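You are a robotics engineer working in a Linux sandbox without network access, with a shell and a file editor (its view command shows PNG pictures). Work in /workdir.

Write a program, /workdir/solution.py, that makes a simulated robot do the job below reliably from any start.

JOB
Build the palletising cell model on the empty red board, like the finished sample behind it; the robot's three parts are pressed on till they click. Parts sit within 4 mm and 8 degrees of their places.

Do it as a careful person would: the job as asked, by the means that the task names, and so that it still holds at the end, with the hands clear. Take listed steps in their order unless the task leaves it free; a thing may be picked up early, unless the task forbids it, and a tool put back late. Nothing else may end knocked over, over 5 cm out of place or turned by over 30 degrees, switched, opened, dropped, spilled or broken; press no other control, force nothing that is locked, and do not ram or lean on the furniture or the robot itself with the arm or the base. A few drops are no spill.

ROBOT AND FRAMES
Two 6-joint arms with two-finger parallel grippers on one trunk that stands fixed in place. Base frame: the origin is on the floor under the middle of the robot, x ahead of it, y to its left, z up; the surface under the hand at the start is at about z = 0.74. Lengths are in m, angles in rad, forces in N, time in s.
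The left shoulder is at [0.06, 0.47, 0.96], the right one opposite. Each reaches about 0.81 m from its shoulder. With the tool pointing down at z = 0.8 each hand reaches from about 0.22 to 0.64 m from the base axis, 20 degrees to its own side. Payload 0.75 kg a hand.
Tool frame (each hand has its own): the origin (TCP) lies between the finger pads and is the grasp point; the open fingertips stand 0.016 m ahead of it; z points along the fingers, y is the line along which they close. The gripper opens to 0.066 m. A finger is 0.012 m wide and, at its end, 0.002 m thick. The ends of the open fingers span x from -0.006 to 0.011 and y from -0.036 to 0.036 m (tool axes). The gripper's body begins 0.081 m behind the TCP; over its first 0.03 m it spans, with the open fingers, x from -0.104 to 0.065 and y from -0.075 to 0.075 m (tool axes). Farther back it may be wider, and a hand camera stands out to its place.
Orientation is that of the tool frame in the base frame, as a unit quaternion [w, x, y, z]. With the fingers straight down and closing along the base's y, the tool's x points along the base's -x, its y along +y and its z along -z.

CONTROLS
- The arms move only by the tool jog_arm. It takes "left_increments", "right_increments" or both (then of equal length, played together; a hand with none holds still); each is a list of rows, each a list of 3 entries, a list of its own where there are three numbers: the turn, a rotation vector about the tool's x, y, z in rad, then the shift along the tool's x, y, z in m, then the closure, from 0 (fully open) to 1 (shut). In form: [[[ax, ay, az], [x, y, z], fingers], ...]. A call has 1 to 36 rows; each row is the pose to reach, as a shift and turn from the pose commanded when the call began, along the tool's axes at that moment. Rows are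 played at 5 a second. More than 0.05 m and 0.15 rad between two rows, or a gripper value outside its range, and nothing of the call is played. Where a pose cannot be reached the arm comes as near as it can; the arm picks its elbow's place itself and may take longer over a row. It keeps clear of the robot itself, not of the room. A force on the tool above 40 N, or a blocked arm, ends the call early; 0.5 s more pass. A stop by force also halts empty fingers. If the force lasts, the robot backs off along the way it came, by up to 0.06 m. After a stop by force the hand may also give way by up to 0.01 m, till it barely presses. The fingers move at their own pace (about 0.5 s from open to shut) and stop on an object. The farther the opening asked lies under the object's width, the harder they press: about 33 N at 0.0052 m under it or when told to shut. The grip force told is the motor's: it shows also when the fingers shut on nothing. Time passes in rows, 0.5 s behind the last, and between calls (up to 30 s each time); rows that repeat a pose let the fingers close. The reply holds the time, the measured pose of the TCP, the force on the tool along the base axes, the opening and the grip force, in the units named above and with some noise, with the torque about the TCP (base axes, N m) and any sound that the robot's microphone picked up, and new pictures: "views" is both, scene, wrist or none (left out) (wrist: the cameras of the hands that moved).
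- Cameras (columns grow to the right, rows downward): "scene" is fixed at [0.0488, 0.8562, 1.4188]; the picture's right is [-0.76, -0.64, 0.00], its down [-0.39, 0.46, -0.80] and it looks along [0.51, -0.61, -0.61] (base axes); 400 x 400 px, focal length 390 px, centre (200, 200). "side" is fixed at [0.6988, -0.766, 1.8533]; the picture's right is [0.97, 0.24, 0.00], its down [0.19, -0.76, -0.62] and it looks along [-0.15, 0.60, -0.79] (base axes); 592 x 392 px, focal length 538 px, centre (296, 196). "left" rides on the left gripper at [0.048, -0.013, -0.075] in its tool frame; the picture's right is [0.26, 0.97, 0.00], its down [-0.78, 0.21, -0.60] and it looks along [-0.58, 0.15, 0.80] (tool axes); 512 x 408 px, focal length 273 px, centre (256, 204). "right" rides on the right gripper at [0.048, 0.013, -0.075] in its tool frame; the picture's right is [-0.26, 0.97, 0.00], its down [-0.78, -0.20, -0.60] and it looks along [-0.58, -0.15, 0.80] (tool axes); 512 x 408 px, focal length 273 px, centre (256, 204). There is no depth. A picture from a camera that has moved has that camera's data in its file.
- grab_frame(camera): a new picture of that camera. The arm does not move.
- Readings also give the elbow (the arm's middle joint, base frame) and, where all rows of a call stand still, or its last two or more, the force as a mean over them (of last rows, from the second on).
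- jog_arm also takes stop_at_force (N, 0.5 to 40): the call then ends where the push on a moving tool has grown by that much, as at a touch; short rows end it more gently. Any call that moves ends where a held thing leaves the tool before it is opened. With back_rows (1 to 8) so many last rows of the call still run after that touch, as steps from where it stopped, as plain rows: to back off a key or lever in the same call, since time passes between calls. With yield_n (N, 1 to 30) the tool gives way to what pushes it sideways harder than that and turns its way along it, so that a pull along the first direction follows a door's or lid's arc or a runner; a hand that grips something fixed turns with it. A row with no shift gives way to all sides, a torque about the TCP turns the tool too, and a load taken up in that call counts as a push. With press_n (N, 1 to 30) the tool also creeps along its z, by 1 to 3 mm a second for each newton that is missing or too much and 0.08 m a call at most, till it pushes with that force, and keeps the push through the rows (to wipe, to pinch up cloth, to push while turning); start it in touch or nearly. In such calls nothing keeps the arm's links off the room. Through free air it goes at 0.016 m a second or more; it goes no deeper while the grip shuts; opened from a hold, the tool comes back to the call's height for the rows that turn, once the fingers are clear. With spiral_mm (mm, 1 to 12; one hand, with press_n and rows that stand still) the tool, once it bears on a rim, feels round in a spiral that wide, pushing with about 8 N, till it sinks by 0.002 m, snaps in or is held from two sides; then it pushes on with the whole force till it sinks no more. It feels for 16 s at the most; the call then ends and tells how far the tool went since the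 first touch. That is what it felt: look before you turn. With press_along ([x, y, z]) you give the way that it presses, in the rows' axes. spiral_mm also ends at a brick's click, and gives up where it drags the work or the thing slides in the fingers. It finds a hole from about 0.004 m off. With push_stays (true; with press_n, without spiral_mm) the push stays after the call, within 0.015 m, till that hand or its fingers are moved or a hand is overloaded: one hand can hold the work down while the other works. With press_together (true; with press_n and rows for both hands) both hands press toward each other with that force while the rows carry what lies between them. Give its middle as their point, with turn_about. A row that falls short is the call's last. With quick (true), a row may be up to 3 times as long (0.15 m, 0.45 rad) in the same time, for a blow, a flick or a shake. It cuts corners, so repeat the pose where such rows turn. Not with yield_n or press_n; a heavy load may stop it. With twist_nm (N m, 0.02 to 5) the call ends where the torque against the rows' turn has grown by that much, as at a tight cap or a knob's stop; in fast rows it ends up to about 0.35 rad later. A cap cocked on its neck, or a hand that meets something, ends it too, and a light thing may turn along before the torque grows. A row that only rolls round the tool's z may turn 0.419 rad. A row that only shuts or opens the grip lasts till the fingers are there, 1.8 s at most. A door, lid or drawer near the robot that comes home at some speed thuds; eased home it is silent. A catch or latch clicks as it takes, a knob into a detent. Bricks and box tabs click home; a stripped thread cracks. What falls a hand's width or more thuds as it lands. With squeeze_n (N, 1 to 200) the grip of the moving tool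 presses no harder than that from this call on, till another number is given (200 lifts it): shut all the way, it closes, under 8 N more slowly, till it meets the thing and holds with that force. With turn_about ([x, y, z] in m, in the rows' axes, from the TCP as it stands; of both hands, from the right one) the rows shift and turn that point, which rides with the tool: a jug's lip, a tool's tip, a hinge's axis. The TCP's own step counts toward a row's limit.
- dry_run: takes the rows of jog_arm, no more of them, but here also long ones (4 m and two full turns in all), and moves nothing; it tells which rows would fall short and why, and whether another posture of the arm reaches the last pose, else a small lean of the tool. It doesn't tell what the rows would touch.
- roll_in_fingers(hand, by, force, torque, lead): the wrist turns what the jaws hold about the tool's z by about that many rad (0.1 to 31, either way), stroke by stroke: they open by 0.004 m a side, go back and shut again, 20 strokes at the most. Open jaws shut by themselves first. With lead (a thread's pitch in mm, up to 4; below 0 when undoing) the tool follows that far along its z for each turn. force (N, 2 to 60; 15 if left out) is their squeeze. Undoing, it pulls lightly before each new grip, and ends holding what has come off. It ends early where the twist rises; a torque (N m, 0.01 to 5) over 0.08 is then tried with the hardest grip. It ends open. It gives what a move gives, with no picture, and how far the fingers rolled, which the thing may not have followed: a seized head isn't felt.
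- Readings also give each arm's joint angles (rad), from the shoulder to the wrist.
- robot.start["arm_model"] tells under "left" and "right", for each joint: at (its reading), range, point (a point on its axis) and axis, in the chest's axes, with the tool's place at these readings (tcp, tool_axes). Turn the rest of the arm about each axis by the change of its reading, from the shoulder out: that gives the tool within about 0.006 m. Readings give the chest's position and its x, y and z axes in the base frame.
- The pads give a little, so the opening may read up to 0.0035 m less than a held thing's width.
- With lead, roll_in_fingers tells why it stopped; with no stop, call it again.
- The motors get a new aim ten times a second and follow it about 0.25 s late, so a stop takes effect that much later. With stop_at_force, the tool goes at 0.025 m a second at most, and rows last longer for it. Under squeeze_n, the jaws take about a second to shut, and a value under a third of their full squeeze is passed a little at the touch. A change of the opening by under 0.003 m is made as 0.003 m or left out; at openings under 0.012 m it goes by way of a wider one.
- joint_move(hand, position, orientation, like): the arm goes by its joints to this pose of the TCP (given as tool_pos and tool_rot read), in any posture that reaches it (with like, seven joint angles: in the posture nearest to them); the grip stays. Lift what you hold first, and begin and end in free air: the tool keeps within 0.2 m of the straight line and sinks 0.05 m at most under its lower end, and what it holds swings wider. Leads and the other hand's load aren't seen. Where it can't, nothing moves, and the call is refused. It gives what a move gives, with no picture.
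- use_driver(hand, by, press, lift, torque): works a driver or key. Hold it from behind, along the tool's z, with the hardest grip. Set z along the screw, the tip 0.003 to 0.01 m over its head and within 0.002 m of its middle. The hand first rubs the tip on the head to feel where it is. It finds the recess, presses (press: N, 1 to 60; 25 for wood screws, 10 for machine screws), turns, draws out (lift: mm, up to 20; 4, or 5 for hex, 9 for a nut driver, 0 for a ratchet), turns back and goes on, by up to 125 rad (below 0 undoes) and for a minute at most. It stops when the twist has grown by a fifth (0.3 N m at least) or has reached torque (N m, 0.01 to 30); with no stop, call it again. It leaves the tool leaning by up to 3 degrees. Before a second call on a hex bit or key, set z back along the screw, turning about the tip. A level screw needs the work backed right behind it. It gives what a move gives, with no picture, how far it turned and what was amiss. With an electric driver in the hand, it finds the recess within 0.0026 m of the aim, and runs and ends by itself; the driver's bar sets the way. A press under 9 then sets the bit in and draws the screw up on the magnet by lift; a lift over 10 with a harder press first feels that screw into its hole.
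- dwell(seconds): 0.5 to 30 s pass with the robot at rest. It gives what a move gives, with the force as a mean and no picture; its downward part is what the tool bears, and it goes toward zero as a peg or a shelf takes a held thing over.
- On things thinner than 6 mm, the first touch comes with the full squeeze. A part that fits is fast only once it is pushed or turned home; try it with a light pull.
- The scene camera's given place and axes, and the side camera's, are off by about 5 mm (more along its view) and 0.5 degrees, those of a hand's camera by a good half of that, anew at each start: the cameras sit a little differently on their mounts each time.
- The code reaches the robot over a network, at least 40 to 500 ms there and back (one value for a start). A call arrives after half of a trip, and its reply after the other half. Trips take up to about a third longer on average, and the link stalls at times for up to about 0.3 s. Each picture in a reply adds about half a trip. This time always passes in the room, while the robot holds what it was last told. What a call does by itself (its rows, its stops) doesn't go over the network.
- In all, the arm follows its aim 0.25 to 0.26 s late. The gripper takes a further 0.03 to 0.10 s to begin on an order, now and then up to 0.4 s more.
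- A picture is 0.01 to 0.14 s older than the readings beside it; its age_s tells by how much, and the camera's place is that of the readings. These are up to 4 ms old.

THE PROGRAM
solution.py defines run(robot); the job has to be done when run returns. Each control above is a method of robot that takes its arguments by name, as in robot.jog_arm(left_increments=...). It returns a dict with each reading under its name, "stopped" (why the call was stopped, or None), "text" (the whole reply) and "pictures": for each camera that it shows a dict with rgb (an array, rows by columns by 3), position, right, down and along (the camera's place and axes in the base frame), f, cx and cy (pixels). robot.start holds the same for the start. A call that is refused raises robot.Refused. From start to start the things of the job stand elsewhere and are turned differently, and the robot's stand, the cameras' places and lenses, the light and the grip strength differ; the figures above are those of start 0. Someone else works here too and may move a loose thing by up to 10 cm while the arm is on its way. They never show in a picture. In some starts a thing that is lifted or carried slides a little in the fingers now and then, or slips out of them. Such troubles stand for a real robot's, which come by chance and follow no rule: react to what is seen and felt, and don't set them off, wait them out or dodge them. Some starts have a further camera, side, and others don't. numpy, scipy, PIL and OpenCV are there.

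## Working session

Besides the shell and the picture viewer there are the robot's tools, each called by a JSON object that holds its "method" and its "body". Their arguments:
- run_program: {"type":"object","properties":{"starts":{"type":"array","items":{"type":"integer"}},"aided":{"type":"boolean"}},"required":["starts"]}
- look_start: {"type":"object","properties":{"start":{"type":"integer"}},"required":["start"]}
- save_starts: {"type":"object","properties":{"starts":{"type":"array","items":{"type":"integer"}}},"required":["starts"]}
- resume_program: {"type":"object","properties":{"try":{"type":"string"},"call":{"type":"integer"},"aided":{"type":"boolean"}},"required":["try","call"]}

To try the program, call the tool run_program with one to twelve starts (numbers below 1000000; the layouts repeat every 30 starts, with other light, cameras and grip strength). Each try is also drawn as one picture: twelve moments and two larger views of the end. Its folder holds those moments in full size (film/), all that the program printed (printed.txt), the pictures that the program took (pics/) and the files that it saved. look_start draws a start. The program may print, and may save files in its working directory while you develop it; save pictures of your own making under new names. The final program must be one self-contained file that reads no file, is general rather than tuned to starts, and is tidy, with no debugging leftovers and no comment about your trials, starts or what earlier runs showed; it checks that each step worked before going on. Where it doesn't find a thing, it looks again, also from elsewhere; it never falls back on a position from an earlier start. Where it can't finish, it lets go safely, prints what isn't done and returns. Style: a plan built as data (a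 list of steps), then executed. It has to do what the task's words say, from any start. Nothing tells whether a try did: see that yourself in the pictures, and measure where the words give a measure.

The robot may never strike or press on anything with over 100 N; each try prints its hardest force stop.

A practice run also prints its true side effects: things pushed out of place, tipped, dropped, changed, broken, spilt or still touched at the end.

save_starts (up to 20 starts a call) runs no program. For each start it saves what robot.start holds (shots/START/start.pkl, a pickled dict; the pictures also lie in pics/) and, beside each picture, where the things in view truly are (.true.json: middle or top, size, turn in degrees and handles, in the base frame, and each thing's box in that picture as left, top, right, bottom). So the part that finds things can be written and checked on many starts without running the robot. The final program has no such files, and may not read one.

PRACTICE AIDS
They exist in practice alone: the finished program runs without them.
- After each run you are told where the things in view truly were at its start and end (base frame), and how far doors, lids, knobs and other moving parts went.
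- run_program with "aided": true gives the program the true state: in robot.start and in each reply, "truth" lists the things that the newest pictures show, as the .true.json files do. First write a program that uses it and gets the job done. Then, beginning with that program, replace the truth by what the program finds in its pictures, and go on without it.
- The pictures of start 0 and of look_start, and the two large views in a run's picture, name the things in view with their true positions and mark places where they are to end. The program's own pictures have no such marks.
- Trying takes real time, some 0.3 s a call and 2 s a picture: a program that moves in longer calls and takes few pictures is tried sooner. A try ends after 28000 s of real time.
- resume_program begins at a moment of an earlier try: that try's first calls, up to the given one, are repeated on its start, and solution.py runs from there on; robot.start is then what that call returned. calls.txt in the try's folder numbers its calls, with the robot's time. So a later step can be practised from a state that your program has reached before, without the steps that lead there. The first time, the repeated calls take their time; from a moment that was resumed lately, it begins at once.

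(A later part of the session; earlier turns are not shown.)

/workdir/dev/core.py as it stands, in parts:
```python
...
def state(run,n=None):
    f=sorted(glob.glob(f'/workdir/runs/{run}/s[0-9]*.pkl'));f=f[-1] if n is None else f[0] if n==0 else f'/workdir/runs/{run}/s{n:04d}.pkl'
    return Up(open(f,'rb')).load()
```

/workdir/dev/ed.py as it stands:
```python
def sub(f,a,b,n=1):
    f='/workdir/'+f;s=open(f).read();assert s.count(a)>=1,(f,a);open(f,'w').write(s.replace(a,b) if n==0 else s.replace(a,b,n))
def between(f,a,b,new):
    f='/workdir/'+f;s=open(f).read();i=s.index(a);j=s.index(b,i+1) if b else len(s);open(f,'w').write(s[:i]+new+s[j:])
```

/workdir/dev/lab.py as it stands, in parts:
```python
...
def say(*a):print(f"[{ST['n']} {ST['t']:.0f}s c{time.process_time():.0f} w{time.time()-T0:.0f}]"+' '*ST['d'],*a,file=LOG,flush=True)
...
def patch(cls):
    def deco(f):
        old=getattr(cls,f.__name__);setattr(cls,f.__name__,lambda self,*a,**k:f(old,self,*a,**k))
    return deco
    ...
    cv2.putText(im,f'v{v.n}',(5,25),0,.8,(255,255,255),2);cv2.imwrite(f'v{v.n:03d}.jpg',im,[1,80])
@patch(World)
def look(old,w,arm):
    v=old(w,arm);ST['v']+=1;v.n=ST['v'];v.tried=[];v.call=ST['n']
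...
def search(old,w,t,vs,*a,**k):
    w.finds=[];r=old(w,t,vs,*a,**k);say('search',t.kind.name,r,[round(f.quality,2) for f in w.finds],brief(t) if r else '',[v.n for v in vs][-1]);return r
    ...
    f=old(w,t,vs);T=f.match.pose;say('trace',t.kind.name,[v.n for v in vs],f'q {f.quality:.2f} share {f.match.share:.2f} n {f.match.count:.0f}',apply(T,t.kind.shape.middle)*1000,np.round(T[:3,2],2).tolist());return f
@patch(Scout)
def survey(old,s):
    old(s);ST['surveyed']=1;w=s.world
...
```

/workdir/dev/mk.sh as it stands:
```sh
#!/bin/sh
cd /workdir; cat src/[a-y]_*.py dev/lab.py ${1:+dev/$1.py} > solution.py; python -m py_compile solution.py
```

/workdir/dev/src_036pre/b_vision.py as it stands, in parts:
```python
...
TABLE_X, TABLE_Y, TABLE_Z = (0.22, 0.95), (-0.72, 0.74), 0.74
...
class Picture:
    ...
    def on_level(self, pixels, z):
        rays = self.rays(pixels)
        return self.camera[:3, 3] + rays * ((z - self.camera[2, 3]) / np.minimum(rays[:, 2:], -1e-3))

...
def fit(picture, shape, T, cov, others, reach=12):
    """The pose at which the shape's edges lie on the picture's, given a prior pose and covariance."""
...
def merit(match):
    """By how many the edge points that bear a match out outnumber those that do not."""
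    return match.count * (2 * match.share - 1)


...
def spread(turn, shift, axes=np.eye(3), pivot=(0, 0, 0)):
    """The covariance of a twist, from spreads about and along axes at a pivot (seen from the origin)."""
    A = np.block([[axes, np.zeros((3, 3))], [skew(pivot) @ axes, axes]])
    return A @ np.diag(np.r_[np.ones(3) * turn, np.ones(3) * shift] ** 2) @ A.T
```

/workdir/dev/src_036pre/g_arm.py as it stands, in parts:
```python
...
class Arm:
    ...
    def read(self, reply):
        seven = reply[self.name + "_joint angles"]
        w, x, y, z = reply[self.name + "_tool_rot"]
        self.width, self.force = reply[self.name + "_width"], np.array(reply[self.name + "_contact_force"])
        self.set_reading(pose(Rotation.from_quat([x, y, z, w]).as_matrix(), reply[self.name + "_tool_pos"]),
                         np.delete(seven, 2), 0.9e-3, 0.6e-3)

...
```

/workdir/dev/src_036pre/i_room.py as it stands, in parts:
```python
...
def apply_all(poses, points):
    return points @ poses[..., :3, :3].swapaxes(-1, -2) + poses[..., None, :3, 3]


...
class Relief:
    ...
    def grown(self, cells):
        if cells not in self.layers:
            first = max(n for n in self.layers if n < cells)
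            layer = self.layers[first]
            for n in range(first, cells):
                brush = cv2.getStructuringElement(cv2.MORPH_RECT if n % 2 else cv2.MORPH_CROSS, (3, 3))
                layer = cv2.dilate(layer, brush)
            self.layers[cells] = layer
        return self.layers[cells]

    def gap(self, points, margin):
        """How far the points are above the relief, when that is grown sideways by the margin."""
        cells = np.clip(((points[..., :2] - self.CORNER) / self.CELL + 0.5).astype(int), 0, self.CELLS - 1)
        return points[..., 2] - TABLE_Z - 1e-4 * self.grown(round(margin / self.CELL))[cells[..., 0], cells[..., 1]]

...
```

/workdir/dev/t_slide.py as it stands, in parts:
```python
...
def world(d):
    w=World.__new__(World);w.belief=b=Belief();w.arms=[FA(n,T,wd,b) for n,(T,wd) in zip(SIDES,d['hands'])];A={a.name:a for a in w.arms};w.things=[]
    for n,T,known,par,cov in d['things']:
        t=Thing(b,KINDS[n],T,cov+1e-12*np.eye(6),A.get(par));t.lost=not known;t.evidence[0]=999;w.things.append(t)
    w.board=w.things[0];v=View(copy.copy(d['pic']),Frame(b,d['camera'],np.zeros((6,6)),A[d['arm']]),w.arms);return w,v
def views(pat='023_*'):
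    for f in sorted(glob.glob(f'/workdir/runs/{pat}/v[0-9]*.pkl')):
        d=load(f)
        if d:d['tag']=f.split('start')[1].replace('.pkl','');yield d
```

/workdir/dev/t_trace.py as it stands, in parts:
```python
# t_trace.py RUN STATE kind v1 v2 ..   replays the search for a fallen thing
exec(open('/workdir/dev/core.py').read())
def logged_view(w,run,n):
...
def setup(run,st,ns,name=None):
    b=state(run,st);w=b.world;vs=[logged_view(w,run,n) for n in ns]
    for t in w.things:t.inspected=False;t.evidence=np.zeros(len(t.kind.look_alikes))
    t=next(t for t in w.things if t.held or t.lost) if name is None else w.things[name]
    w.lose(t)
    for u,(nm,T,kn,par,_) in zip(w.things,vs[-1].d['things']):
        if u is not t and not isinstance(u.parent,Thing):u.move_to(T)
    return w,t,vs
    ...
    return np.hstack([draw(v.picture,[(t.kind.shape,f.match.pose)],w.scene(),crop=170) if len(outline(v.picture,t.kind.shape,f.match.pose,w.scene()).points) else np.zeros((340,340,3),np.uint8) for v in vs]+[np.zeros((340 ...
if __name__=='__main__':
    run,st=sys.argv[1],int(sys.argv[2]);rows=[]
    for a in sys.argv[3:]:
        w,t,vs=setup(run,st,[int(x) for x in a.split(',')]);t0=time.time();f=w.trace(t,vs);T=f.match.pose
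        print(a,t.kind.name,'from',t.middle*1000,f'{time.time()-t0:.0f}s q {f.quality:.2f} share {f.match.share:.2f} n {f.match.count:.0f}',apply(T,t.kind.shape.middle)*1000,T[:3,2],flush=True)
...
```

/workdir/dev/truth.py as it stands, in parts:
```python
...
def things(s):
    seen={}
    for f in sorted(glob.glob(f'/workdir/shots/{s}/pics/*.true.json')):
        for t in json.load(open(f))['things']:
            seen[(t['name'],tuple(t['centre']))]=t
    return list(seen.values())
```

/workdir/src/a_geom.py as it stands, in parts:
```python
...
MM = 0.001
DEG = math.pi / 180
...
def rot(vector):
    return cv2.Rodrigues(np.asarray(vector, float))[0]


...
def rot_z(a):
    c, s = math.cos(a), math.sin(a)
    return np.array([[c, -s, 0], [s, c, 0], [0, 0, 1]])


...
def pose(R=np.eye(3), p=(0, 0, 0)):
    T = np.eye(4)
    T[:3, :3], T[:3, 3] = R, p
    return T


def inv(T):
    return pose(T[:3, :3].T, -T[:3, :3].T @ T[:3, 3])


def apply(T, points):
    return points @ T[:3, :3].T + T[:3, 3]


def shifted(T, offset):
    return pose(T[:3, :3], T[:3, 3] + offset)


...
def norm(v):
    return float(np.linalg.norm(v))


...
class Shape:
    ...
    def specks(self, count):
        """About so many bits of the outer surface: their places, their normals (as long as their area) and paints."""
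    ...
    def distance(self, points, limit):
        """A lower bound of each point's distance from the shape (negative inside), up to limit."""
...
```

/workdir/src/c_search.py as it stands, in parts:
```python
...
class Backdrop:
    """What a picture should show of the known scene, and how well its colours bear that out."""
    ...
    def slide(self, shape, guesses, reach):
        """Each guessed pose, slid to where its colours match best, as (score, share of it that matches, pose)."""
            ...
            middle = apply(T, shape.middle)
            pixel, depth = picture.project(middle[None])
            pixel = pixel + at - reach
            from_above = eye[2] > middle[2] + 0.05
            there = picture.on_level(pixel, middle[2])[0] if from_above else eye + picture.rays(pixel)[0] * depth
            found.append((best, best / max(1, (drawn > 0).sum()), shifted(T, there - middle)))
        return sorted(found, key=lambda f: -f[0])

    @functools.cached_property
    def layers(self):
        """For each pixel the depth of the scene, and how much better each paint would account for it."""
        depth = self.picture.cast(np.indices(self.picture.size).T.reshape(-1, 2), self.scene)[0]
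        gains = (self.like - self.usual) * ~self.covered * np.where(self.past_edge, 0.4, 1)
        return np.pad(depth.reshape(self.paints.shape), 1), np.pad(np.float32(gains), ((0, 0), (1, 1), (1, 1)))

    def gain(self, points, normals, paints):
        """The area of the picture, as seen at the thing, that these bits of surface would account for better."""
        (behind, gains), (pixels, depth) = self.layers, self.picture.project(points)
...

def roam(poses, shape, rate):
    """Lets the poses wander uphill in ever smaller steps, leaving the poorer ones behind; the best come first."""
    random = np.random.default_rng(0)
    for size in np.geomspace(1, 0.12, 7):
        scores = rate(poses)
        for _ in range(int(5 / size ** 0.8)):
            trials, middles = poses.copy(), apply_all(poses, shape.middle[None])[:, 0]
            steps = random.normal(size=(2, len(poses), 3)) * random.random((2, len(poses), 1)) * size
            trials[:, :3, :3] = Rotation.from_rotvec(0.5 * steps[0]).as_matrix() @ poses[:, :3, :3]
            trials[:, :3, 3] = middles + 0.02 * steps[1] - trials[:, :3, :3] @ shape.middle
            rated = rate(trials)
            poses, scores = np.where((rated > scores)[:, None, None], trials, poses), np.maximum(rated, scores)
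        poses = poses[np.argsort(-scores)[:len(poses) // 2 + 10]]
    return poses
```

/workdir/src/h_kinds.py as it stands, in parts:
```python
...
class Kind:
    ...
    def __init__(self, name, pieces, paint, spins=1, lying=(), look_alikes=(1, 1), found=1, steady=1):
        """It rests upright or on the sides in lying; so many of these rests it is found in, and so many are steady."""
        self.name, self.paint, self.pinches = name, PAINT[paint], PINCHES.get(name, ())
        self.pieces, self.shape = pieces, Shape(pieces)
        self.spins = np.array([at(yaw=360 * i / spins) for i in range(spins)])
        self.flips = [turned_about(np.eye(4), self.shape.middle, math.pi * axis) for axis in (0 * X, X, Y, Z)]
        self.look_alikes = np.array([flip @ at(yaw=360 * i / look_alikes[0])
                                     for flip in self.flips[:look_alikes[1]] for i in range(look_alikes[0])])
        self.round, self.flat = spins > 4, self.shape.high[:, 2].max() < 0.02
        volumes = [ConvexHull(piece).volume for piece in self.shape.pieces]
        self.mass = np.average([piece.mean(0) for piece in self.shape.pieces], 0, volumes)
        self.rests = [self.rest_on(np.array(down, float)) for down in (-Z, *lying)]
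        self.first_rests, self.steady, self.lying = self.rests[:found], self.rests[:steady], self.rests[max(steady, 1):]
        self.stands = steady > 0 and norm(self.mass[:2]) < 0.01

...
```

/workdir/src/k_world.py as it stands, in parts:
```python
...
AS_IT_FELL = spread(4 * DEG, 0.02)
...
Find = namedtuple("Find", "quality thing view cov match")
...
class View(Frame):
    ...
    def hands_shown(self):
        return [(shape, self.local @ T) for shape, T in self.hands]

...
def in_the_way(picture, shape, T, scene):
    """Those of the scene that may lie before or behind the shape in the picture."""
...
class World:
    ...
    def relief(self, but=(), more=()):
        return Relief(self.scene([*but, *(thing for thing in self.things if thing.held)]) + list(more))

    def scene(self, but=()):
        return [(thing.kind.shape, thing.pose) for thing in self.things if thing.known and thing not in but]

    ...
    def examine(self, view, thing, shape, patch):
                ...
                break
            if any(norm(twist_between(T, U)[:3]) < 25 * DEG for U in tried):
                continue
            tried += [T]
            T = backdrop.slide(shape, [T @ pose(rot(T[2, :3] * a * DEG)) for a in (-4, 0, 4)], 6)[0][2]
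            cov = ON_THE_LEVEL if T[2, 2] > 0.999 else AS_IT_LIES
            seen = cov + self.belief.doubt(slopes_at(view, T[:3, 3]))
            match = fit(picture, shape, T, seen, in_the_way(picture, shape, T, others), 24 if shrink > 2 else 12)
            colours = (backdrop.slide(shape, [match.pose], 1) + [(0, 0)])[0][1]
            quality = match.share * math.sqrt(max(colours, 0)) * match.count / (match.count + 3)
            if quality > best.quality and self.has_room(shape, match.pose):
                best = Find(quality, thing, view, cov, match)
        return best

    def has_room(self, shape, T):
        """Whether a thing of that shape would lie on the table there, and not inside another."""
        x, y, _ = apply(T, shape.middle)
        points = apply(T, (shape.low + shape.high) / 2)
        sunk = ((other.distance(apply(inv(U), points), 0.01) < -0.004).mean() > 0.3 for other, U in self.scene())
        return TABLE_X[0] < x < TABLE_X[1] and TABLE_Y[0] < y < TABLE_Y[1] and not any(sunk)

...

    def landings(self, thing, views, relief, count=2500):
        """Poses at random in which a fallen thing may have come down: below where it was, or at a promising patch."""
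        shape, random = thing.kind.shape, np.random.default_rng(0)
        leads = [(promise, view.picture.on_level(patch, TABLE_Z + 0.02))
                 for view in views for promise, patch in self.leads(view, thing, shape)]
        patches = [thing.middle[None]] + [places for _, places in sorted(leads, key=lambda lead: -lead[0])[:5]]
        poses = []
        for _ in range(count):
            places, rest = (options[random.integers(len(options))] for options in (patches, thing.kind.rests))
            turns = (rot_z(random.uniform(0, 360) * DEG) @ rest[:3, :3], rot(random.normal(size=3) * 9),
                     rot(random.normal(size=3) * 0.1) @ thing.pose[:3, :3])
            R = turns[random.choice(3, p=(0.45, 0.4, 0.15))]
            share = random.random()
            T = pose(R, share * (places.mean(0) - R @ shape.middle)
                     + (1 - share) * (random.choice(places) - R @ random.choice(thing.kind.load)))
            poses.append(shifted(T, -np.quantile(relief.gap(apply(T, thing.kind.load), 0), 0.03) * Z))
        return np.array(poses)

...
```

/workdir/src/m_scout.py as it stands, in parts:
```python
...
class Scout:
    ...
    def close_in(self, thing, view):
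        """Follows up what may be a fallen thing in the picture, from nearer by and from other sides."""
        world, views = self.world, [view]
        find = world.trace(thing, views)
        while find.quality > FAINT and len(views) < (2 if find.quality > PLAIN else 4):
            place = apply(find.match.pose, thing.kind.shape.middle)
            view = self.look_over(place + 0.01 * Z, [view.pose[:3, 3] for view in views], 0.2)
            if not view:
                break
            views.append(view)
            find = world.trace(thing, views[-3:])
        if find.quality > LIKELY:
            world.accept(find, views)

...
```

```bash
cd /workdir && for s in 151 154 155 157 158 160 161 162; do echo == $s; grep -n "DROP\|trace" runs/036_start$s/log.txt | sed 's/ c[0-9]* w[0-9]*//; s/^[0-9]*://' | awk '/DROP/{n=0;printf "%s\n",$1 $3;next}{n++; if(n<=5)print}' | cut -c1-130 | sed 's/ [0-9]*s\] *trace//'; done
```

```text
== 151
[191DROP
[199 post [48] q 0.06 share 0.53 n 20 [792.4 208.1 801.7] [-0.04, -0.28, -0.96]
[203 post [49] q 0.08 share 0.11 n 30 [926.1 295.6 788. ] [-0.3, 0.49, -0.82]
[205 post [50] q 0.09 share 0.18 n 66 [222.5 176.  755.8] [0.08, -0.94, 0.33]
[207 post [51] q 0.43 share 0.55 n 51 [704.4 650.7 764.5] [0.85, -0.22, 0.48]
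[209 post [51, 52] q 0.35 share 0.47 n 71 [725.8 660.4 743.1] [-1.0, 0.01, -0.01]
[322DROP
[429DROP
[435 pallet [103] q 0.89 share 0.93 n 96 [457.8 -96.  769. ] [0.0, -0.0, 1.0]
[437 pallet [103, 104] q 0.83 share 0.83 n 154 [457.2 -95.6 768.5] [-0.0, -0.0, -1.0]
[687DROP
[692 beacon [147] q 0.88 share 0.97 n 57 [ 541.3 -126.3  761.3] [0.3, -0.95, -0.01]
[694 beacon [147, 148] q 0.91 share 0.93 n 87 [ 541.  -126.4  761.1] [0.3, -0.95, 0.02]
[861DROP
[868 fence [178] q 0.48 share 0.57 n 149 [ 615.3 -198.8  761.6] [0.94, -0.32, -0.15]
[871 fence [178, 179] q 0.76 share 0.96 n 136 [ 608.  -220.4  788.8] [0.0, 0.01, 1.0]
[1151 wheel [229] q 0.45 share 0.90 n 32 [416.  133.2 831.7] [0.01, 0.01, 1.0]
[1153 wheel [229, 230] q 0.56 share 0.91 n 42 [415.6 133.  829.7] [0.0, -0.01, -1.0]
[1156 wheel [229, 230, 231] q 0.56 share 0.89 n 40 [415.8 133.1 829.9] [0.0, -0.01, -1.0]
== 154
[42DROP
[167DROP
[173 post [39] q 0.18 share 0.76 n 8 [ 403.  -269.   786.3] [-0.5, 0.77, 0.39]
[179 post [40] q 0.39 share 0.49 n 67 [233.3  43.  790. ] [0.09, 0.33, 0.94]
[182 post [40, 41] q 0.34 share 0.47 n 50 [227.1  89.6 743.5] [-0.03, 1.0, 0.06]
[185 post [40, 41, 42] q 0.34 share 0.77 n 30 [227.3  89.5 744. ] [-0.02, 1.0, 0.08]
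[187 post [41, 42, 43] q 0.33 share 0.42 n 101 [225.2  86.7 741.7] [-0.03, 1.0, -0.01]
[998DROP
[1065 post [219] q 0.47 share 0.51 n 65 [ 931.5 -680.   761.6] [0.25, 0.95, -0.21]
[1068 post [219, 220] q 0.39 share 0.63 n 33 [ 940.9 -723.   775.8] [-0.06, -1.0, 0.06]
[1070 post [219, 220, 221] q 0.33 share 0.35 n 55 [ 943.1 -728.8  774.5] [-0.01, 1.0, -0.02]
[1072 post [220, 221, 222] q 0.47 share 0.50 n 56 [ 943.3 -697.1  759.7] [0.03, 1.0, -0.07]
[1100 post [229] q 0.46 share 0.49 n 64 [ 934.4 -734.2  770.6] [0.21, 0.93, -0.29]
== 155
[140DROP
[146 wheel [31] q 0.15 share 0.59 n 35 [453.6 121.2 806.9] [-0.41, 0.29, 0.86]
[154 wheel [32] q 0.33 share 0.68 n 17 [251.  294.2 751.2] [0.04, 0.08, -1.0]
[156 wheel [32, 33] q -0.00 share 0.67 n 20 [246.1 302.  746.5] [0.05, 0.02, 1.0]
[158 wheel [34] q 0.17 share 0.65 n 24 [472.8  77.1 805.6] [-0.15, 0.21, 0.96]
[160 wheel [35] q 0.53 share 0.77 n 35 [660.6 384.6 751.7] [0.01, 0.01, -1.0]
[611DROP
[619 base [120] q 0.78 share 0.92 n 120 [ 712.8 -415.   764. ] [-0.0, -0.01, 1.0]
[624 base [120, 121] q 0.81 share 0.92 n 120 [ 712.9 -414.8  763.6] [0.0, -0.0, 1.0]
[1000DROP
== 157
[131DROP
[139DROP
[145 post [35] q 0.24 share 0.27 n 43 [873.6  65.5 918.1] [0.08, -1.0, -0.03]
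[149 post [35, 36] q 0.14 share 0.10 n 43 [862.  125.2 889.8] [-0.24, 0.81, -0.54]
[154 post [37] q 0.71 share 0.96 n 36 [481.5  70.6 761.4] [-0.78, 0.62, -0.02]
[161 post [37, 38] q 0.75 share 0.95 n 58 [481.4  69.9 761.5] [-0.79, 0.61, 0.01]
[197DROP
[502DROP
== 158
[45DROP
[119DROP
[126 wheel [27] q 0.71 share 0.91 n 29 [449.4 144.  770.9] [-0.01, -0.0, -1.0]
[128 wheel [27, 28] q 0.84 share 0.93 n 70 [450.8 142.7 767.5] [-0.01, -0.01, -1.0]
[240DROP
[245 post [54] q 0.16 share 0.20 n 46 [821.7 213.4 880.6] [-0.5, 0.15, -0.85]
[249 post [55] q 0.53 share 0.99 n 43 [460.7 300.6 746.8] [-0.74, -0.67, -0.06]
[253 post [55, 56] q 0.72 share 0.82 n 78 [459.9 299.4 745. ] [0.75, 0.66, -0.01]
[579DROP
== 160
[75DROP
[81 wheel [19] q 0.64 share 0.78 n 38 [331.9 190.4 752.8] [0.01, -0.0, 1.0]
[84 wheel [19, 20] q 0.69 share 0.82 n 46 [331.9 190.5 751.7] [0.01, -0.01, 1.0]
[99DROP
[105 wheel [24] q 0.74 share 0.88 n 40 [402.5 160.3 770. ] [0.01, -0.01, 1.0]
[113 wheel [24, 25] q 0.83 share 0.88 n 41 [402.8 159.7 768.7] [0.01, -0.0, 1.0]
[325DROP
[405DROP
[411 wheel [86] q 0.44 share 0.77 n 39 [429.5 353.3 749.3] [0.02, -0.02, -1.0]
[414 wheel [86, 87] q 0.63 share 0.82 n 44 [427.3 353.7 751.8] [0.0, 0.01, 1.0]
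[416 wheel [86, 87, 88] q 0.68 share 0.87 n 46 [427.5 353.8 751.6] [0.0, 0.01, 1.0]
[482DROP
== 161
[291DROP
[472DROP
== 162
[42DROP
[376DROP
[469DROP
[474 beacon [99] q 0.76 share 0.92 n 78 [433.4 -75.4 763.7] [0.94, 0.34, 0.01]
[479 beacon [99, 100] q 0.61 share 0.81 n 89 [433.9 -73.4 762.3] [0.93, 0.36, 0.03]
[482 beacon [99, 100, 101] q 0.69 share 0.96 n 66 [433.4 -73.5 762. ] [0.93, 0.35, 0.02]
```

```bash
cd /workdir && cat > /tmp/e7.py <<'EOF'
exec(open('/workdir/dev/ed.py').read())
K='src/k_world.py'
sub('src/i_room.py','''        if cells not in self.layers:
            first = max(n for n in self.layers if n < cells)
''','''        if cells < 0 and cells not in self.layers:
            self.layers[cells] = cv2.erode(self.layers[0], np.ones((1 - 2 * cells,) * 2, np.uint8))
        if cells not in self.layers:
            first = max(n for n in self.layers if n < cells)
''')
between(K,'    def landings(self',None,'')
s=open('/workdir/'+K).read().rstrip('\n')+'\n';open('/workdir/'+K,'w').write(s)
open('/workdir/src/l_fallen.py','w').write('''

# ---------------------------------------------------------------- finding a thing that has fallen

class Tracer:
    """Finds the pose, however it lies, at which a fallen thing best accounts for several pictures."""

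    def __init__(self, world, thing, views):
        self.world, self.thing, self.views, self.shape = world, thing, views, thing.kind.shape
        self.backdrops = [Backdrop(view.picture, world.scene() + view.hands_shown(), 2) for view in views]
        self.specks, self.normals, self.paints = self.shape.specks(400)
        self.relief, self.random = world.relief(), np.random.default_rng(0)

    def landing(self, places):
        """A pose at random in which it may have come down on these places: at rest, anyhow, or turned as it was."""
        kind, random, share = self.thing.kind, self.random, self.random.random()
        R = random.choice([rot_z(random.uniform(0, 360) * DEG) @ random.choice(kind.rests)[:3, :3],
                           rot(random.normal(size=3) * 9), rot(random.normal(size=3) * 0.1) @ self.thing.pose[:3, :3]])
        T = pose(R, share * (places.mean(0) - R @ self.shape.middle)
                 + (1 - share) * (random.choice(places) - R @ random.choice(self.specks)))
        return shifted(T, -np.quantile(self.relief.gap(apply(T, self.specks), -0.003), 0.03) * Z)

    def rate(self, poses):
        """How well each pose goes with the colours, less a price for floating or for lying inside other things."""
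        points, normals = apply_all(poses, self.specks), self.normals @ poses[:, :3, :3].swapaxes(1, 2)
        gain = np.mean([backdrop.gain(points, normals, self.paints) for backdrop in self.backdrops], 0)
        sunk, afloat = self.relief.gap(points, -0.003) < -0.003, self.relief.gap(points, 0.003).min(1) - 0.003
        return 4 * gain / np.linalg.norm(self.normals, axis=1).sum() - 2 * sunk.mean(1) - 20 * np.maximum(afloat, 0)

    def roam(self, places):
        """Lets many landings wander uphill in ever smaller steps, leaving the poorer behind; gives the best two."""
        poses, middle = np.array([self.landing(places) for _ in range(500)]), self.shape.middle
        for size in np.geomspace(1, 0.12, 6):
            scores = self.rate(poses)
            for _ in range(int(5 / size ** 0.8)):
                turns, shifts = self.random.normal(size=(2, len(poses), 3)) * self.random.random((2, len(poses), 1))
                trials = poses.copy()
                trials[:, :3, :3] = Rotation.from_rotvec(0.5 * size * turns).as_matrix() @ poses[:, :3, :3]
                trials[:, :3, 3] += 0.015 * size * shifts + (poses - trials)[:, :3, :3] @ middle
                rated = self.rate(trials)
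                poses, scores = np.where((rated > scores)[:, None, None], trials, poses), np.maximum(rated, scores)
            poses = poses[np.argsort(-scores)[:len(poses) // 2 + 5]]
        unlike = (T for T in poses if self.shape.distance(apply(inv(poses[0]) @ T, self.specks), 0.01).max() > 0.004)
        return [poses[0], *itertools.islice(unlike, 1)]

    def assess(self, T):
        """Fits the edges to each picture in turn, twice over. Of two poses that fit alike, it likes the less tumbled."""
        shape, matches, cov = self.shape, [], spread(5 * DEG, 3 * MM, pivot=T[:3, :3] @ self.shape.middle)
        for view, backdrop in [*zip(self.views, self.backdrops)] * 2:
            matches.append(fit(view.picture, shape, T, cov, in_the_way(view.picture, shape, T, backdrop.scene), 6))
            T = matches[-1].pose
            cov = np.linalg.inv(np.linalg.inv(cov) + matches[-1].info) + spread(0.3 * DEG, 1 * MM)
        matches = matches[len(self.views):]
        share = sum(match.share * match.count for match in matches) / (sum(match.count for match in matches) + 5)
        colours = max(backdrop.share(shape, match.pose) for backdrop, match in zip(self.backdrops, matches))
        ways = apply(T, self.specks) - apply(self.thing.pose, self.specks)
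        quality = share * math.sqrt(colours) - np.linalg.norm(ways, axis=1).mean() + norm(ways.mean(0))
        match, view = max(zip(matches, self.views), key=lambda pair: merit(pair[0]))
        return Find(quality * self.world.has_room(shape, T), self.thing, view, AS_IT_FELL, match)

    def find(self):
        """Tries the place below where it was and the most promising patches, and the best of these turned over."""
        kind = self.thing.kind
        leads = [(promise, view.picture.on_level(patch, TABLE_Z + 0.02))
                 for view in self.views for promise, patch in self.world.leads(view, self.thing, self.shape)]
        patches = [self.thing.middle[None]] + [places for _, places in sorted(leads, key=lambda lead: -lead[0])[:7]]
        finds = sorted((self.assess(T) for places in patches for T in self.roam(places)), key=lambda f: -f.quality)
        poses = [find.match.pose @ flip for find in finds[:3] for flip in kind.flips]
        return max((self.assess(T) for T in poses if not kind.reversible or T[2, 2] > -0.2), key=lambda f: f.quality)
''')
between('src/c_search.py','''

def roam(''',None,'')
s=open('/workdir/src/c_search.py').read().rstrip('\n')+'\n';open('/workdir/src/c_search.py','w').write(s)
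sub('src/c_search.py','''    @functools.cached_property
    def layers''','''    def share(self, shape, T):
        """How much of the shape at that pose is borne out by the colours (0 to 1)."""
        return max([0, *(share for _, share, _ in self.slide(shape, [T], 1))])

    @functools.cached_property
    def layers''')
sub(K,'''            colours = (backdrop.slide(shape, [match.pose], 1) + [(0, 0)])[0][1]
            quality = match.share * math.sqrt(max(colours, 0)) * match.count / (match.count + 3)
''','''            quality = match.share * math.sqrt(backdrop.share(shape, match.pose)) * match.count / (match.count + 3)
''')
sub('src/h_kinds.py','''        volumes = [''','''        self.reversible = self.round and len(pieces) == 1
        volumes = [''')
sub('src/m_scout.py','world.trace(thing, views)','Tracer(world, thing, views).find()')
sub('src/m_scout.py','world.trace(thing, views[-3:])','Tracer(world, thing, views[-3:]).find()')
between('dev/lab.py','''@patch(World)
def trace''','''@patch(Scout)
def survey''','''@patch(Tracer)
def find(old,tr):
    f=old(tr);t=tr.thing;T=f.match.pose;say('trace',t.kind.name,[v.n for v in tr.views],f'q {f.quality:.2f} share {f.match.share:.2f} n {f.match.count:.0f}',apply(T,t.kind.shape.middle)*1000,np.round(T[:3,2],2).tolist());return f
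''')
sub('dev/t_trace.py','w.trace(t,vs)','Tracer(w,t,vs).find()')
EOF
python /tmp/e7.py; python dev/lint.py; cat > dev/t_traces.py <<'EOF'
# t_traces.py PART(0|1) PREFIX : replays the first logged traces after each drop; prints old and new results
exec(open('/workdir/dev/t_trace.py').read().split("if __name__")[0])
import re
jobs=[]
for d in sorted(glob.glob(f'/workdir/runs/{sys.argv[2]}*')):
    run=d.split('/')[-1];k=99
    for l in open(d+'/log.txt'):
        if '> recover' in l:st=int(l[1:].split()[0]);k=0
        m=re.search(r'trace (.*?) \[(.*?)\] (q .*)',l)
        if m and k<int(sys.argv[3]):k+=1;jobs.append((run,st,m[1],eval('['+m[2]+']'),m[3]))
for run,st,name,ns,old in jobs[int(sys.argv[1])::2]:
    if len(sys.argv)>4 and name not in sys.argv[4]:continue
    b=state(run,st);c=[i for i,t in enumerate(b.world.things) if t.kind.name==name and (t.held or t.lost and not t.hunted)]
    if not c:continue
    w,t,vs=setup(run,st,ns,c[0]);t0=time.time();f=Tracer(w,t,vs).find();T=f.match.pose
    print(run[-3:],f'{st:4d}',f'{ns[-1]:3d}',len(ns),name[:5],'old',old[2:6],np.round(eval('['+','.join(old.split('[')[1].split(']')[0].split())+']')).astype(int),f'| {time.time()-t0:.0f}s q {f.quality:.2f} sh {f.match.share:.2f}',np.round(apply(T,t.kind.shape.middle)*1000).astype(int),round(T[2,2],2),flush=True)
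EOF
export OMP_NUM_THREADS=1 OPENBLAS_NUM_THREADS=1; (timeout 560 python dev/t_traces.py 0 036 4 > /tmp/o0 2>&1 & timeout 560 python dev/t_traces.py 1 036 4 > /tmp/o1 2>&1; wait); sort /tmp/o0 /tmp/o1
```

```text
l 47         """Fits the edges to each picture in turn, twice over. Of two poses that fit alike, it likes the less tumbled."""
unused ['_', 'run']

                                                  ~~~~~~~~~~~~~~~~~~~^^
                                              ~~~~~~~~~~^^^^^^^^^^^^^^^
                     ~~~~~~~~~~~~~^^^^^^^^^^^^^^^^^^^
                    ~~~~~~~~~~~^^^
                  ~~~~~~~~~~~~~~^^^^^^^^^^^^^^^^^^^
    _, best, _, at = cv2.minMaxLoc(np.float32(score))
    colours = max(backdrop.share(shape, match.pose) for backdrop, match in zip(self.backdrops, matches))
    colours = max(backdrop.share(shape, match.pose) for backdrop, match in zip(self.backdrops, matches))
    finds = sorted((self.assess(T) for places in patches for T in self.roam(places)), key=lambda f: -f.quality)
    finds = sorted((self.assess(T) for places in patches for T in self.roam(places)), key=lambda f: -f.quality)
    return max([0, *(share for _, share, _ in self.slide(shape, [T], 1))])
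    w,t,vs=setup(run,st,ns,c[0]);t0=time.time();f=Tracer(w,t,vs).find();T=f.match.pose
  File "/workdir/dev/t_traces.py", line 15, in <module>
  File "/workdir/src/c_search.py", line 111, in slide
  File "/workdir/src/c_search.py", line 122, in share
  File "/workdir/src/l_fallen.py", line 55, in <genexpr>
  File "/workdir/src/l_fallen.py", line 55, in assess
  File "/workdir/src/l_fallen.py", line 67, in <genexpr>
  File "/workdir/src/l_fallen.py", line 67, in find
150  233  61 1 post old 0.35 [898 338 918] | 3s q 0.06 sh 0.16 [924 332 913] 0.01
150  233  62 2 post old 0.28 [906 356 917] | 7s q -0.00 sh 0.00 [ 986  163 1289] 1.0
150  233  63 3 post old 0.20 [909 349 915] | 12s q 0.04 sh 0.00 [ 834  221 1033] 0.69
150  233  64 1 post old 0.30 [274  24 760] | 3s q 0.30 sh 0.52 [341 300 808] -0.14
150  879 196 1 post old 0.36 [275  46 775] | 4s q 0.10 sh 0.74 [452 345 798] 0.99
150  879 197 2 post old 0.13 [241  21 754] | 6s q 0.06 sh 0.57 [844 393 786] 1.0
150  879 198 1 post old -0.0 [880 350 963] | 3s q 0.21 sh 0.66 [475 384 789] 0.82
150  879 199 1 post old 0.11 [496 368 776] | 2s q 0.09 sh 0.98 [475 356 799] 0.92
150  932 211 1 post old 0.45 [922 408 853] | 4s q -0.00 sh 0.00 [1058   49 1251] -0.16
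150  932 212 2 post old 0.42 [939 425 840] | 9s q -0.00 sh 0.00 [1058   49 1251] -0.16
150  932 213 3 post old 0.31 [944 426 836] | 13s q -0.00 sh 0.00 [1043  -30 1260] -0.05
150  932 214 3 post old 0.43 [942 426 847] | 13s q 0.02 sh 0.01 [ 843  224 1029] 0.36
150  967 220 1 post old 0.46 [920 409 844] | 2s q -0.00 sh 0.00 [ 958  447 1245] 0.0
150  967 221 2 post old 0.19 [949 422 836] | 4s q -0.00 sh 0.00 [ 958  447 1245] 0.0
150  967 222 1 post old 0.15 [934 396 810] | 2s q -0.00 sh 0.00 [ 958  447 1245] 0.0
150  967 223 1 post old 0.12 [843 302 896] | 2s q 0.07 sh 0.21 [855 302 890] 0.37
151  191  48 1 post old 0.06 [792 208 802] | 3s q -0.00 sh 0.00 [808  69 876] 1.0
151  191  49 1 post old 0.08 [926 296 788] | 5s q 0.48 sh 0.93 [511 236 745] 0.1
151  191  50 1 post old 0.09 [222 176 756] | 3s q 0.14 sh 0.71 [454 115 803] 0.96
151  191  51 1 post old 0.43 [704 651 764] | 3s q 0.24 sh 0.50 [718 654 757] 0.36
151  429 103 1 palle old 0.89 [458 -96 769] | 4s q 0.69 sh 0.93 [458 -95 770] 1.0
151  429 104 2 palle old 0.83 [457 -96 768] | 9s q 0.65 sh 0.83 [458 -95 769] -1.0
151  687 147 1 beaco old 0.88 [ 541 -126  761] | 2s q 0.70 sh 0.94 [ 541 -127  760] 0.03
151  687 148 2 beaco old 0.91 [ 541 -126  761] | 5s q 0.79 sh 0.97 [ 540 -126  762] 0.02
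151  861 178 1 fence old 0.48 [ 615 -199  762] | 3s q 0.84 sh 0.97 [ 607 -220  788] 1.0
151  861 179 2 fence old 0.76 [ 608 -220  789] | 7s q 0.83 sh 0.96 [ 608 -220  788] 1.0
151 1148 229 1 wheel old 0.45 [416 133 832] | 2s q 0.39 sh 0.93 [416 133 831] 1.0
151 1148 230 2 wheel old 0.56 [416 133 830] | 7s q 0.52 sh 0.93 [416 133 830] 1.0
151 1148 231 3 wheel old 0.56 [416 133 830] | 10s q 0.51 sh 0.92 [416 132 830] 1.0
151 1148 232 3 wheel old 0.55 [416 133 830] | 11s q 0.53 sh 0.94 [416 132 830] 1.0
151 1160 233 1 post old 0.16 [816 233 795] | 4s q 0.27 sh 1.00 [484 275 744] 0.01
151 1160 234 1 post old 0.14 [846 224 841] | 4s q 0.29 sh 1.00 [485 275 743] 0.01
151 1160 235 1 post old 0.32 [425 659 747] | 3s q 0.39 sh 0.99 [483 272 747] 0.05
151 1160 236 2 post old 0.20 [426 670 741] | 4s q 0.44 sh 1.00 [484 275 742] -0.02
152   71  19 1 wheel old 0.53 [467 284 749] | 2s q 0.60 sh 0.73 [468 282 747] 1.0
152   71  20 2 wheel old 0.73 [465 282 753] | 4s q 0.71 sh 0.89 [466 282 752] 1.0
152  264  66 1 post old 0.06 [253  37 759] | 3s q 0.17 sh 0.97 [458 174 806] 1.0
152  264  67 1 post old 0.37 [268  60 743] | 4s q 0.31 sh 0.89 [472 259 776] 0.32
152  264  68 2 post old 0.38 [241  49 785] | 5s q 0.23 sh 0.60 [472 258 775] 0.29
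152  264  69 3 post old 0.53 [252  78 750] | 10s q 0.27 sh 0.78 [253  66 749] -0.05
152  959 197 1 post old 0.10 [476 206 788] | 3s q -0.00 sh 0.95 [459 179 808] 0.98
152  959 198 1 post old 0.31 [262 399 741] | 3s q 0.42 sh 0.94 [455 171 800] 0.99
152  959 199 2 post old 0.29 [246 402 748] | 4s q 0.45 sh 0.88 [415 106 761] 0.04
152  959 200 3 post old 0.29 [244 401 752] | 7s q 0.51 sh 0.94 [456 173 805] 1.0
152  987 206 1 post old 0.01 [ 550 -114  846] | 1s q -0.01 sh 0.66 [ 604 -136  821] 0.86
152  987 207 1 post old 0.02 [ 555 -120  857] | 1s q -0.01 sh 0.42 [598 -94 806] 0.83
152  987 208 1 post old -0.0 [879 -80 904] | 2s q -0.00 sh 0.62 [851 -74 864] 0.42
152  987 209 1 post old 0.13 [ 613 -103  819] | 4s q 0.08 sh 0.60 [ 614 -139  790] 0.44
152 1069 235 1 post old 0.01 [ 583 -232  781] | 1s q -0.01 sh 0.69 [602 -97 806] 0.84
152 1069 236 1 post old 0.02 [ 594 -200  803] | 1s q -0.01 sh 0.70 [605 -95 808] 0.82
152 1069 237 1 post old 0.05 [859 -79 850] | 2s q -0.00 sh 0.59 [861 -78 863] 0.32
152 1069 238 1 post old 0.01 [ 626 -154  781] | 1s q -0.01 sh 0.00 [ 631 -150  751] 0.06
152 1143 260 1 post old -0.0 [ 644 -199  798] | 1s q -0.01 sh 0.55 [603 -98 808] 0.84
152 1143 261 1 post old -0.0 [561 -23 870] | 1s q -0.00 sh 0.64 [ 550 -112  841] 0.85
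152 1143 262 1 post old -0.0 [852 -60 855] | 2s q -0.00 sh 0.00 [882 -78 849] 0.08
152 1143 263 1 post old -0.0 [ 597 -132  770] | 1s q -0.00 sh 0.00 [ 632 -106  773] 0.38
154  167  39 1 post old 0.18 [ 403 -269  786] | 2s q 0.40 sh 0.94 [ 410 -276  783] 0.51
154  167  40 1 post old 0.39 [233  43 790] | 2s q 0.30 sh 0.83 [320 133 766] -0.14
154  167  41 2 post old 0.34 [227  90 744] | 7s q 0.34 sh 0.52 [231  -8 748] -0.08
154  167  42 3 post old 0.34 [227  90 744] | 13s q 0.34 sh 0.50 [227  63 735] -0.01
154 1062 219 1 post old 0.47 [ 932 -680  762] | 1s q -0.03 sh 0.16 [ 942 -693  764] 0.3
154 1062 220 2 post old 0.39 [ 941 -723  776] | 2s q -0.00 sh 0.25 [ 939 -726  766] 0.28
154 1062 221 3 post old 0.33 [ 943 -729  774] | 3s q -0.00 sh 0.31 [ 947 -696  771] -0.01
154 1062 222 3 post old 0.47 [ 943 -697  760] | 3s q 0.17 sh 0.51 [ 950 -684  751] -0.06
154 1096 229 1 post old 0.46 [ 934 -734  771] | 1s q -0.00 sh 0.48 [ 938 -692  765] -0.15
154 1096 230 2 post old 0.55 [ 941 -689  762] | 2s q -0.00 sh 0.52 [ 951 -683  748] -0.04
154 1096 231 3 post old 0.46 [ 942 -696  760] | 3s q -0.00 sh 0.49 [ 947 -712  751] -0.03
154 1096 232 3 post old 0.39 [ 935 -741  783] | 2s q -0.00 sh 0.50 [ 945 -716  753] -0.11
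154 1149 247 1 post old 0.47 [ 937 -681  766] | 1s q -0.00 sh 0.48 [ 937 -705  766] 0.22
154 1149 248 2 post old 0.57 [ 930 -692  768] | 2s q -0.00 sh 0.52 [ 939 -681  763] 0.16
154 1149 249 3 post old 0.49 [ 933 -717  765] | 6s q 0.26 sh 0.59 [ 788 -612  770] 0.19
154 1149 250 3 post old 0.46 [ 936 -698  762] | 6s q 0.37 sh 0.63 [ 772 -612  770] 0.01
155  140  31 1 wheel old 0.15 [454 121 807] | 2s q 0.24 sh 0.87 [458 113 792] 0.95
155  140  32 1 wheel old 0.33 [251 294 751] | 2s q 0.32 sh 0.70 [252 294 749] 0.97
155  140  33 2 wheel old -0.0 [246 302 746] | 3s q 0.20 sh 0.67 [246 304 744] 0.99
155  140  34 1 wheel old 0.17 [473  77 806] | 1s q 0.19 sh 0.82 [468  90 797] 0.98
155  611 120 1 base old 0.78 [ 713 -415  764] | 4s q 0.69 sh 0.92 [ 712 -414  764] 1.0
155  611 121 2 base old 0.81 [ 713 -415  764] | 8s q 0.71 sh 0.92 [ 712 -414  764] 1.0
157  139  35 1 post old 0.24 [874  66 918] | 3s q -0.00 sh 0.00 [1048 -149 1288] 0.98
157  139  36 2 post old 0.14 [862 125 890] | 10s q -0.00 sh 0.00 [ 975 -130 1289] 1.0
157  139  37 1 post old 0.71 [482  71 761] | 4s q 0.48 sh 0.82 [481  70 762] 0.01
157  139  38 2 post old 0.75 [481  70 762] | 9s q 0.51 sh 0.86 [484  71 766] -0.01
158  119  27 1 wheel old 0.71 [449 144 771] | 2s q 0.63 sh 0.87 [450 144 772] 1.0
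158  119  28 2 wheel old 0.84 [451 143 768] | 5s q 0.79 sh 0.92 [450 143 768] 1.0
158  240  54 1 post old 0.16 [822 213 881] | 3s q 0.57 sh 0.97 [460 298 748] -0.05
158  240  55 1 post old 0.53 [461 301 747] | 2s q 0.41 sh 0.99 [461 300 745] -0.07
158  240  56 2 post old 0.72 [460 299 745] | 6s q 0.57 sh 0.84 [461 300 746] 0.01
160   75  19 1 wheel old 0.64 [332 190 753] | 2s q 0.58 sh 0.78 [333 190 753] 1.0
160   75  20 2 wheel old 0.69 [332 190 752] | 4s q 0.63 sh 0.83 [333 191 752] 1.0
160   99  24 1 wheel old 0.74 [402 160 770] | 2s q 0.68 sh 0.88 [403 160 769] 1.0
160   99  25 2 wheel old 0.83 [403 160 769] | 4s q 0.77 sh 0.91 [402 161 768] 1.0
160  405  86 1 wheel old 0.44 [430 353 749] | 2s q 0.56 sh 0.78 [430 353 747] 1.0
160  405  87 2 wheel old 0.63 [427 354 752] | 5s q 0.61 sh 0.84 [428 355 751] 1.0
160  405  88 3 wheel old 0.68 [428 354 752] | 9s q 0.65 sh 0.82 [428 355 751] 1.0
162  469  99 1 beaco old 0.76 [433 -75 764] | 3s q 0.58 sh 0.89 [433 -75 761] -0.01
162  469 100 2 beaco old 0.61 [434 -73 762] | 6s q 0.54 sh 0.82 [434 -73 763] 0.02
162  469 101 3 beaco old 0.69 [433 -74 762] | 11s q 0.58 sh 0.94 [433 -74 763] 0.02
163  247  53 1 post old 0.23 [221  93 746] | 5s q 0.25 sh 0.84 [514 -11 766] -0.09
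163  247  54 2 post old 0.16 [207 105 750] | 8s q 0.21 sh 0.85 [516  -7 774] -0.16
163  247  55 1 post old 0.15 [216  96 742] | 5s q 0.25 sh 0.87 [510 -11 763] 0.2
163  247  56 1 post old 0.15 [825 156 862] | 3s q 0.12 sh 0.46 [801 173 824] -0.01
163  371  89 1 post old 0.66 [504  -8 764] | 3s q 0.42 sh 0.98 [504  -8 765] -0.13
163  371  90 2 post old 0.65 [506  -6 768] | 9s q 0.42 sh 0.92 [506  -6 768] 0.14
163  409  96 1 post old 0.30 [430 -96 768] | 3s q 0.08 sh 0.90 [428 -95 762] -0.09
163  409  97 2 post old 0.06 [745  16 946] | 10s q 0.41 sh 0.85 [430 -97 766] 0.1
163  409  98 1 post old 0.42 [860 -21 918] | 4s q 0.23 sh 0.86 [618 -96 759] 0.27
163  409  99 2 post old 0.06 [887  -7 936] | 10s q 0.16 sh 0.86 [575 -33 807] 0.89
163  838 163 1 wheel old 0.69 [598 157 750] | 3s q 0.63 sh 0.84 [595 152 750] 1.0
163  838 164 2 wheel old 0.73 [596 153 753] | 6s q 0.67 sh 0.88 [593 149 752] 1.0
163  901 172 1 wheel old 0.81 [566  74 768] | 3s q 0.77 sh 0.94 [559  70 767] 1.0
163  901 173 2 wheel old 0.81 [566  74 768] | 10s q 0.71 sh 0.94 [559  70 767] 1.0
163  978 183 1 wheel old 0.52 [523 100 753] | 4s q 0.56 sh 0.79 [519 102 746] 1.0
163  978 184 2 wheel old 0.77 [521  98 752] | 10s q 0.72 sh 0.87 [519  96 752] 1.0
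163 1065 196 1 wheel old 0.13 [548  30 837] | 2s q 0.31 sh 1.00 [550 -14 780] 0.06
163 1065 197 1 wheel old 0.13 [532 -26 827] | 3s q 0.15 sh 0.64 [532 -29 825] -0.06
163 1065 198 1 wheel old 0.08 [544  18 832] | 2s q 0.44 sh 1.00 [550  -8 789] 0.0
163 1065 199 1 wheel old 0.18 [546  43 826] | 2s q 0.19 sh 0.88 [553 -43 767] 0.99
163 1730 327 1 wheel old 0.16 [536 -10 805] | 3s q 0.24 sh 0.71 [543  -9 795] 0.81
163 1730 328 1 wheel old 0.09 [ 549 -414  758] | 2s q 0.04 sh 0.21 [ 551 -436  750] 0.4
163 1730 329 1 wheel old 0.10 [539  -6 810] | 4s q 0.06 sh 0.26 [544 -12 807] 0.67
163 1730 330 1 wheel old 0.05 [ 373 -332  760] | 3s q 0.05 sh 0.34 [ 468 -342  759] -0.1
163 1823 365 1 wheel old 0.08 [276 -55 857] | 4s q 0.03 sh 0.53 [275 -64 852] 0.14
163 1823 366 1 wheel old 0.25 [550 -36 817] | 4s q 0.28 sh 0.79 [542   4 781] 0.11
163 1823 367 2 wheel old 0.05 [221 186 756] | 7s q 0.09 sh 0.37 [551  -3 807] 0.9
163 1823 368 1 wheel old 0.16 [548 -28 811] | 4s q 0.26 sh 0.65 [543  13 776] 0.35
163 1868 384 1 post old 0.41 [440  53 764] | 4s q 0.22 sh 0.91 [442  51 767] -0.02
163 1868 385 2 post old 0.81 [440  54 761] | 11s q 0.63 sh 0.99 [440  55 760] -0.0
163 1875 386 1 post old 0.22 [293 -54 855] | 4s q 0.24 sh 0.60 [516 -11 948] 0.12
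163 1875 387 2 post old 0.05 [208 -98 821] | 5s q 0.19 sh 0.58 [521 -14 950] -0.02
163 1875 388 1 post old 0.11 [198  90 754] | 3s q 0.16 sh 0.61 [552 -18 816] 0.57
163 1875 389 1 post old 0.04 [864 -20 957] | 4s q 0.08 sh 0.37 [568 -57 799] 0.64
163 1940 410 1 wheel old 0.49 [546  -8 790] | 2s q 0.45 sh 0.67 [546  -8 792] 0.88
163 1940 411 2 wheel old 0.64 [544  -8 790] | 6s q 0.64 sh 0.97 [544  -7 790] -0.01
163 1940 412 3 wheel old 0.51 [544  -8 790] | 15s q 0.66 sh 0.98 [545  -7 790] -0.01
163 1940 413 3 wheel old 0.51 [544  -9 789] | 15s q 0.46 sh 0.88 [544  -9 789] 0.89
163 1951 414 1 wheel old 0.18 [ 368 -191  759] | 3s q -0.00 sh 0.77 [ 368 -158  772] 1.0
163 1951 415 1 wheel old -0.0 [550 -25 824] | 1s q -0.00 sh 0.58 [551 -23 821] 0.5
163 1951 416 1 wheel old -0.0 [599  30 869] | 1s q -0.00 sh 0.00 [598  27 871] 0.58
163 1951 417 1 wheel old -0.0 [578 -10 853] | 1s q -0.00 sh 0.00 [570  27 870] 0.36
163 1998 432 1 wheel old 0.03 [288 -47 862] | 3s q 0.02 sh 0.41 [275 -66 850] 0.87
163 1998 433 1 wheel old 0.28 [216 176 760] | 3s q 0.11 sh 0.72 [538  22 767] 0.35
163 1998 434 2 wheel old 0.16 [199 193 751] | 7s q 0.00 sh 0.59 [199 194 750] 0.98
163 1998 435 1 wheel old 0.09 [536 -44 819] | 3s q 0.14 sh 0.58 [550  18 776] 0.53
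163 2045 453 1 post old 0.77 [439  54 760] | 5s q 0.55 sh 0.99 [439  54 759] 0.05
163 2049 455 1 post old 0.33 [929 200 742] | 3s q 0.04 sh 0.16 [919 585 774] 0.73
163 2049 457 1 post old 0.10 [930 195 785] | 3s q 0.03 sh 0.12 [ 682  -62 1001] 0.28
163 2157 489 1 wheel old 0.31 [554  -4 779] | 2s q 0.31 sh 0.50 [548  -6 787] 0.48
163 2157 491 3 wheel old 0.64 [544  -8 790] | 11s q 0.68 sh 0.98 [544  -7 790] -0.0
163 2170 493 1 wheel old 0.16 [215 267 756] | 2s q 0.00 sh 0.51 [211 260 762] -0.16
163 2170 495 1 wheel old 0.16 [206 283 759] | 3s q 0.00 sh 0.44 [207 280 761] 0.24
163 2219 511 1 wheel old -0.0 [529  18 826] | 1s q -0.01 sh 0.37 [531  21 817] 0.21
163 2219 513 1 wheel old 0.03 [ 520 -171  759] | 2s q -0.00 sh 0.00 [ 524 -168  753] 0.89
163 2269 530 1 post old 0.44 [ 655 -176  875] | 3s q 0.17 sh 0.40 [470  25 952] 0.04
163 2269 532 1 post old 0.07 [463  38 942] | 3s q 0.15 sh 0.24 [447  26 948] -0.09
163 2281 535 1 post old 0.25 [744 127 829] | 5s q 0.34 sh 0.87 [834 103 830] 0.02
163 2281 537 1 post old 0.37 [901 188 761] | 2s q -0.00 sh 0.00 [598 605 746] -0.07
>  - Expected Ptr<cv::UMat> for argument 'src'
>  - src is not a numpy array, neither a scalar
> Overload resolution failed:
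Traceback (most recent call last):
cv2.error: OpenCV(4.12.0) :-1: error: (-5:Bad argument) in function 'minMaxLoc'
```

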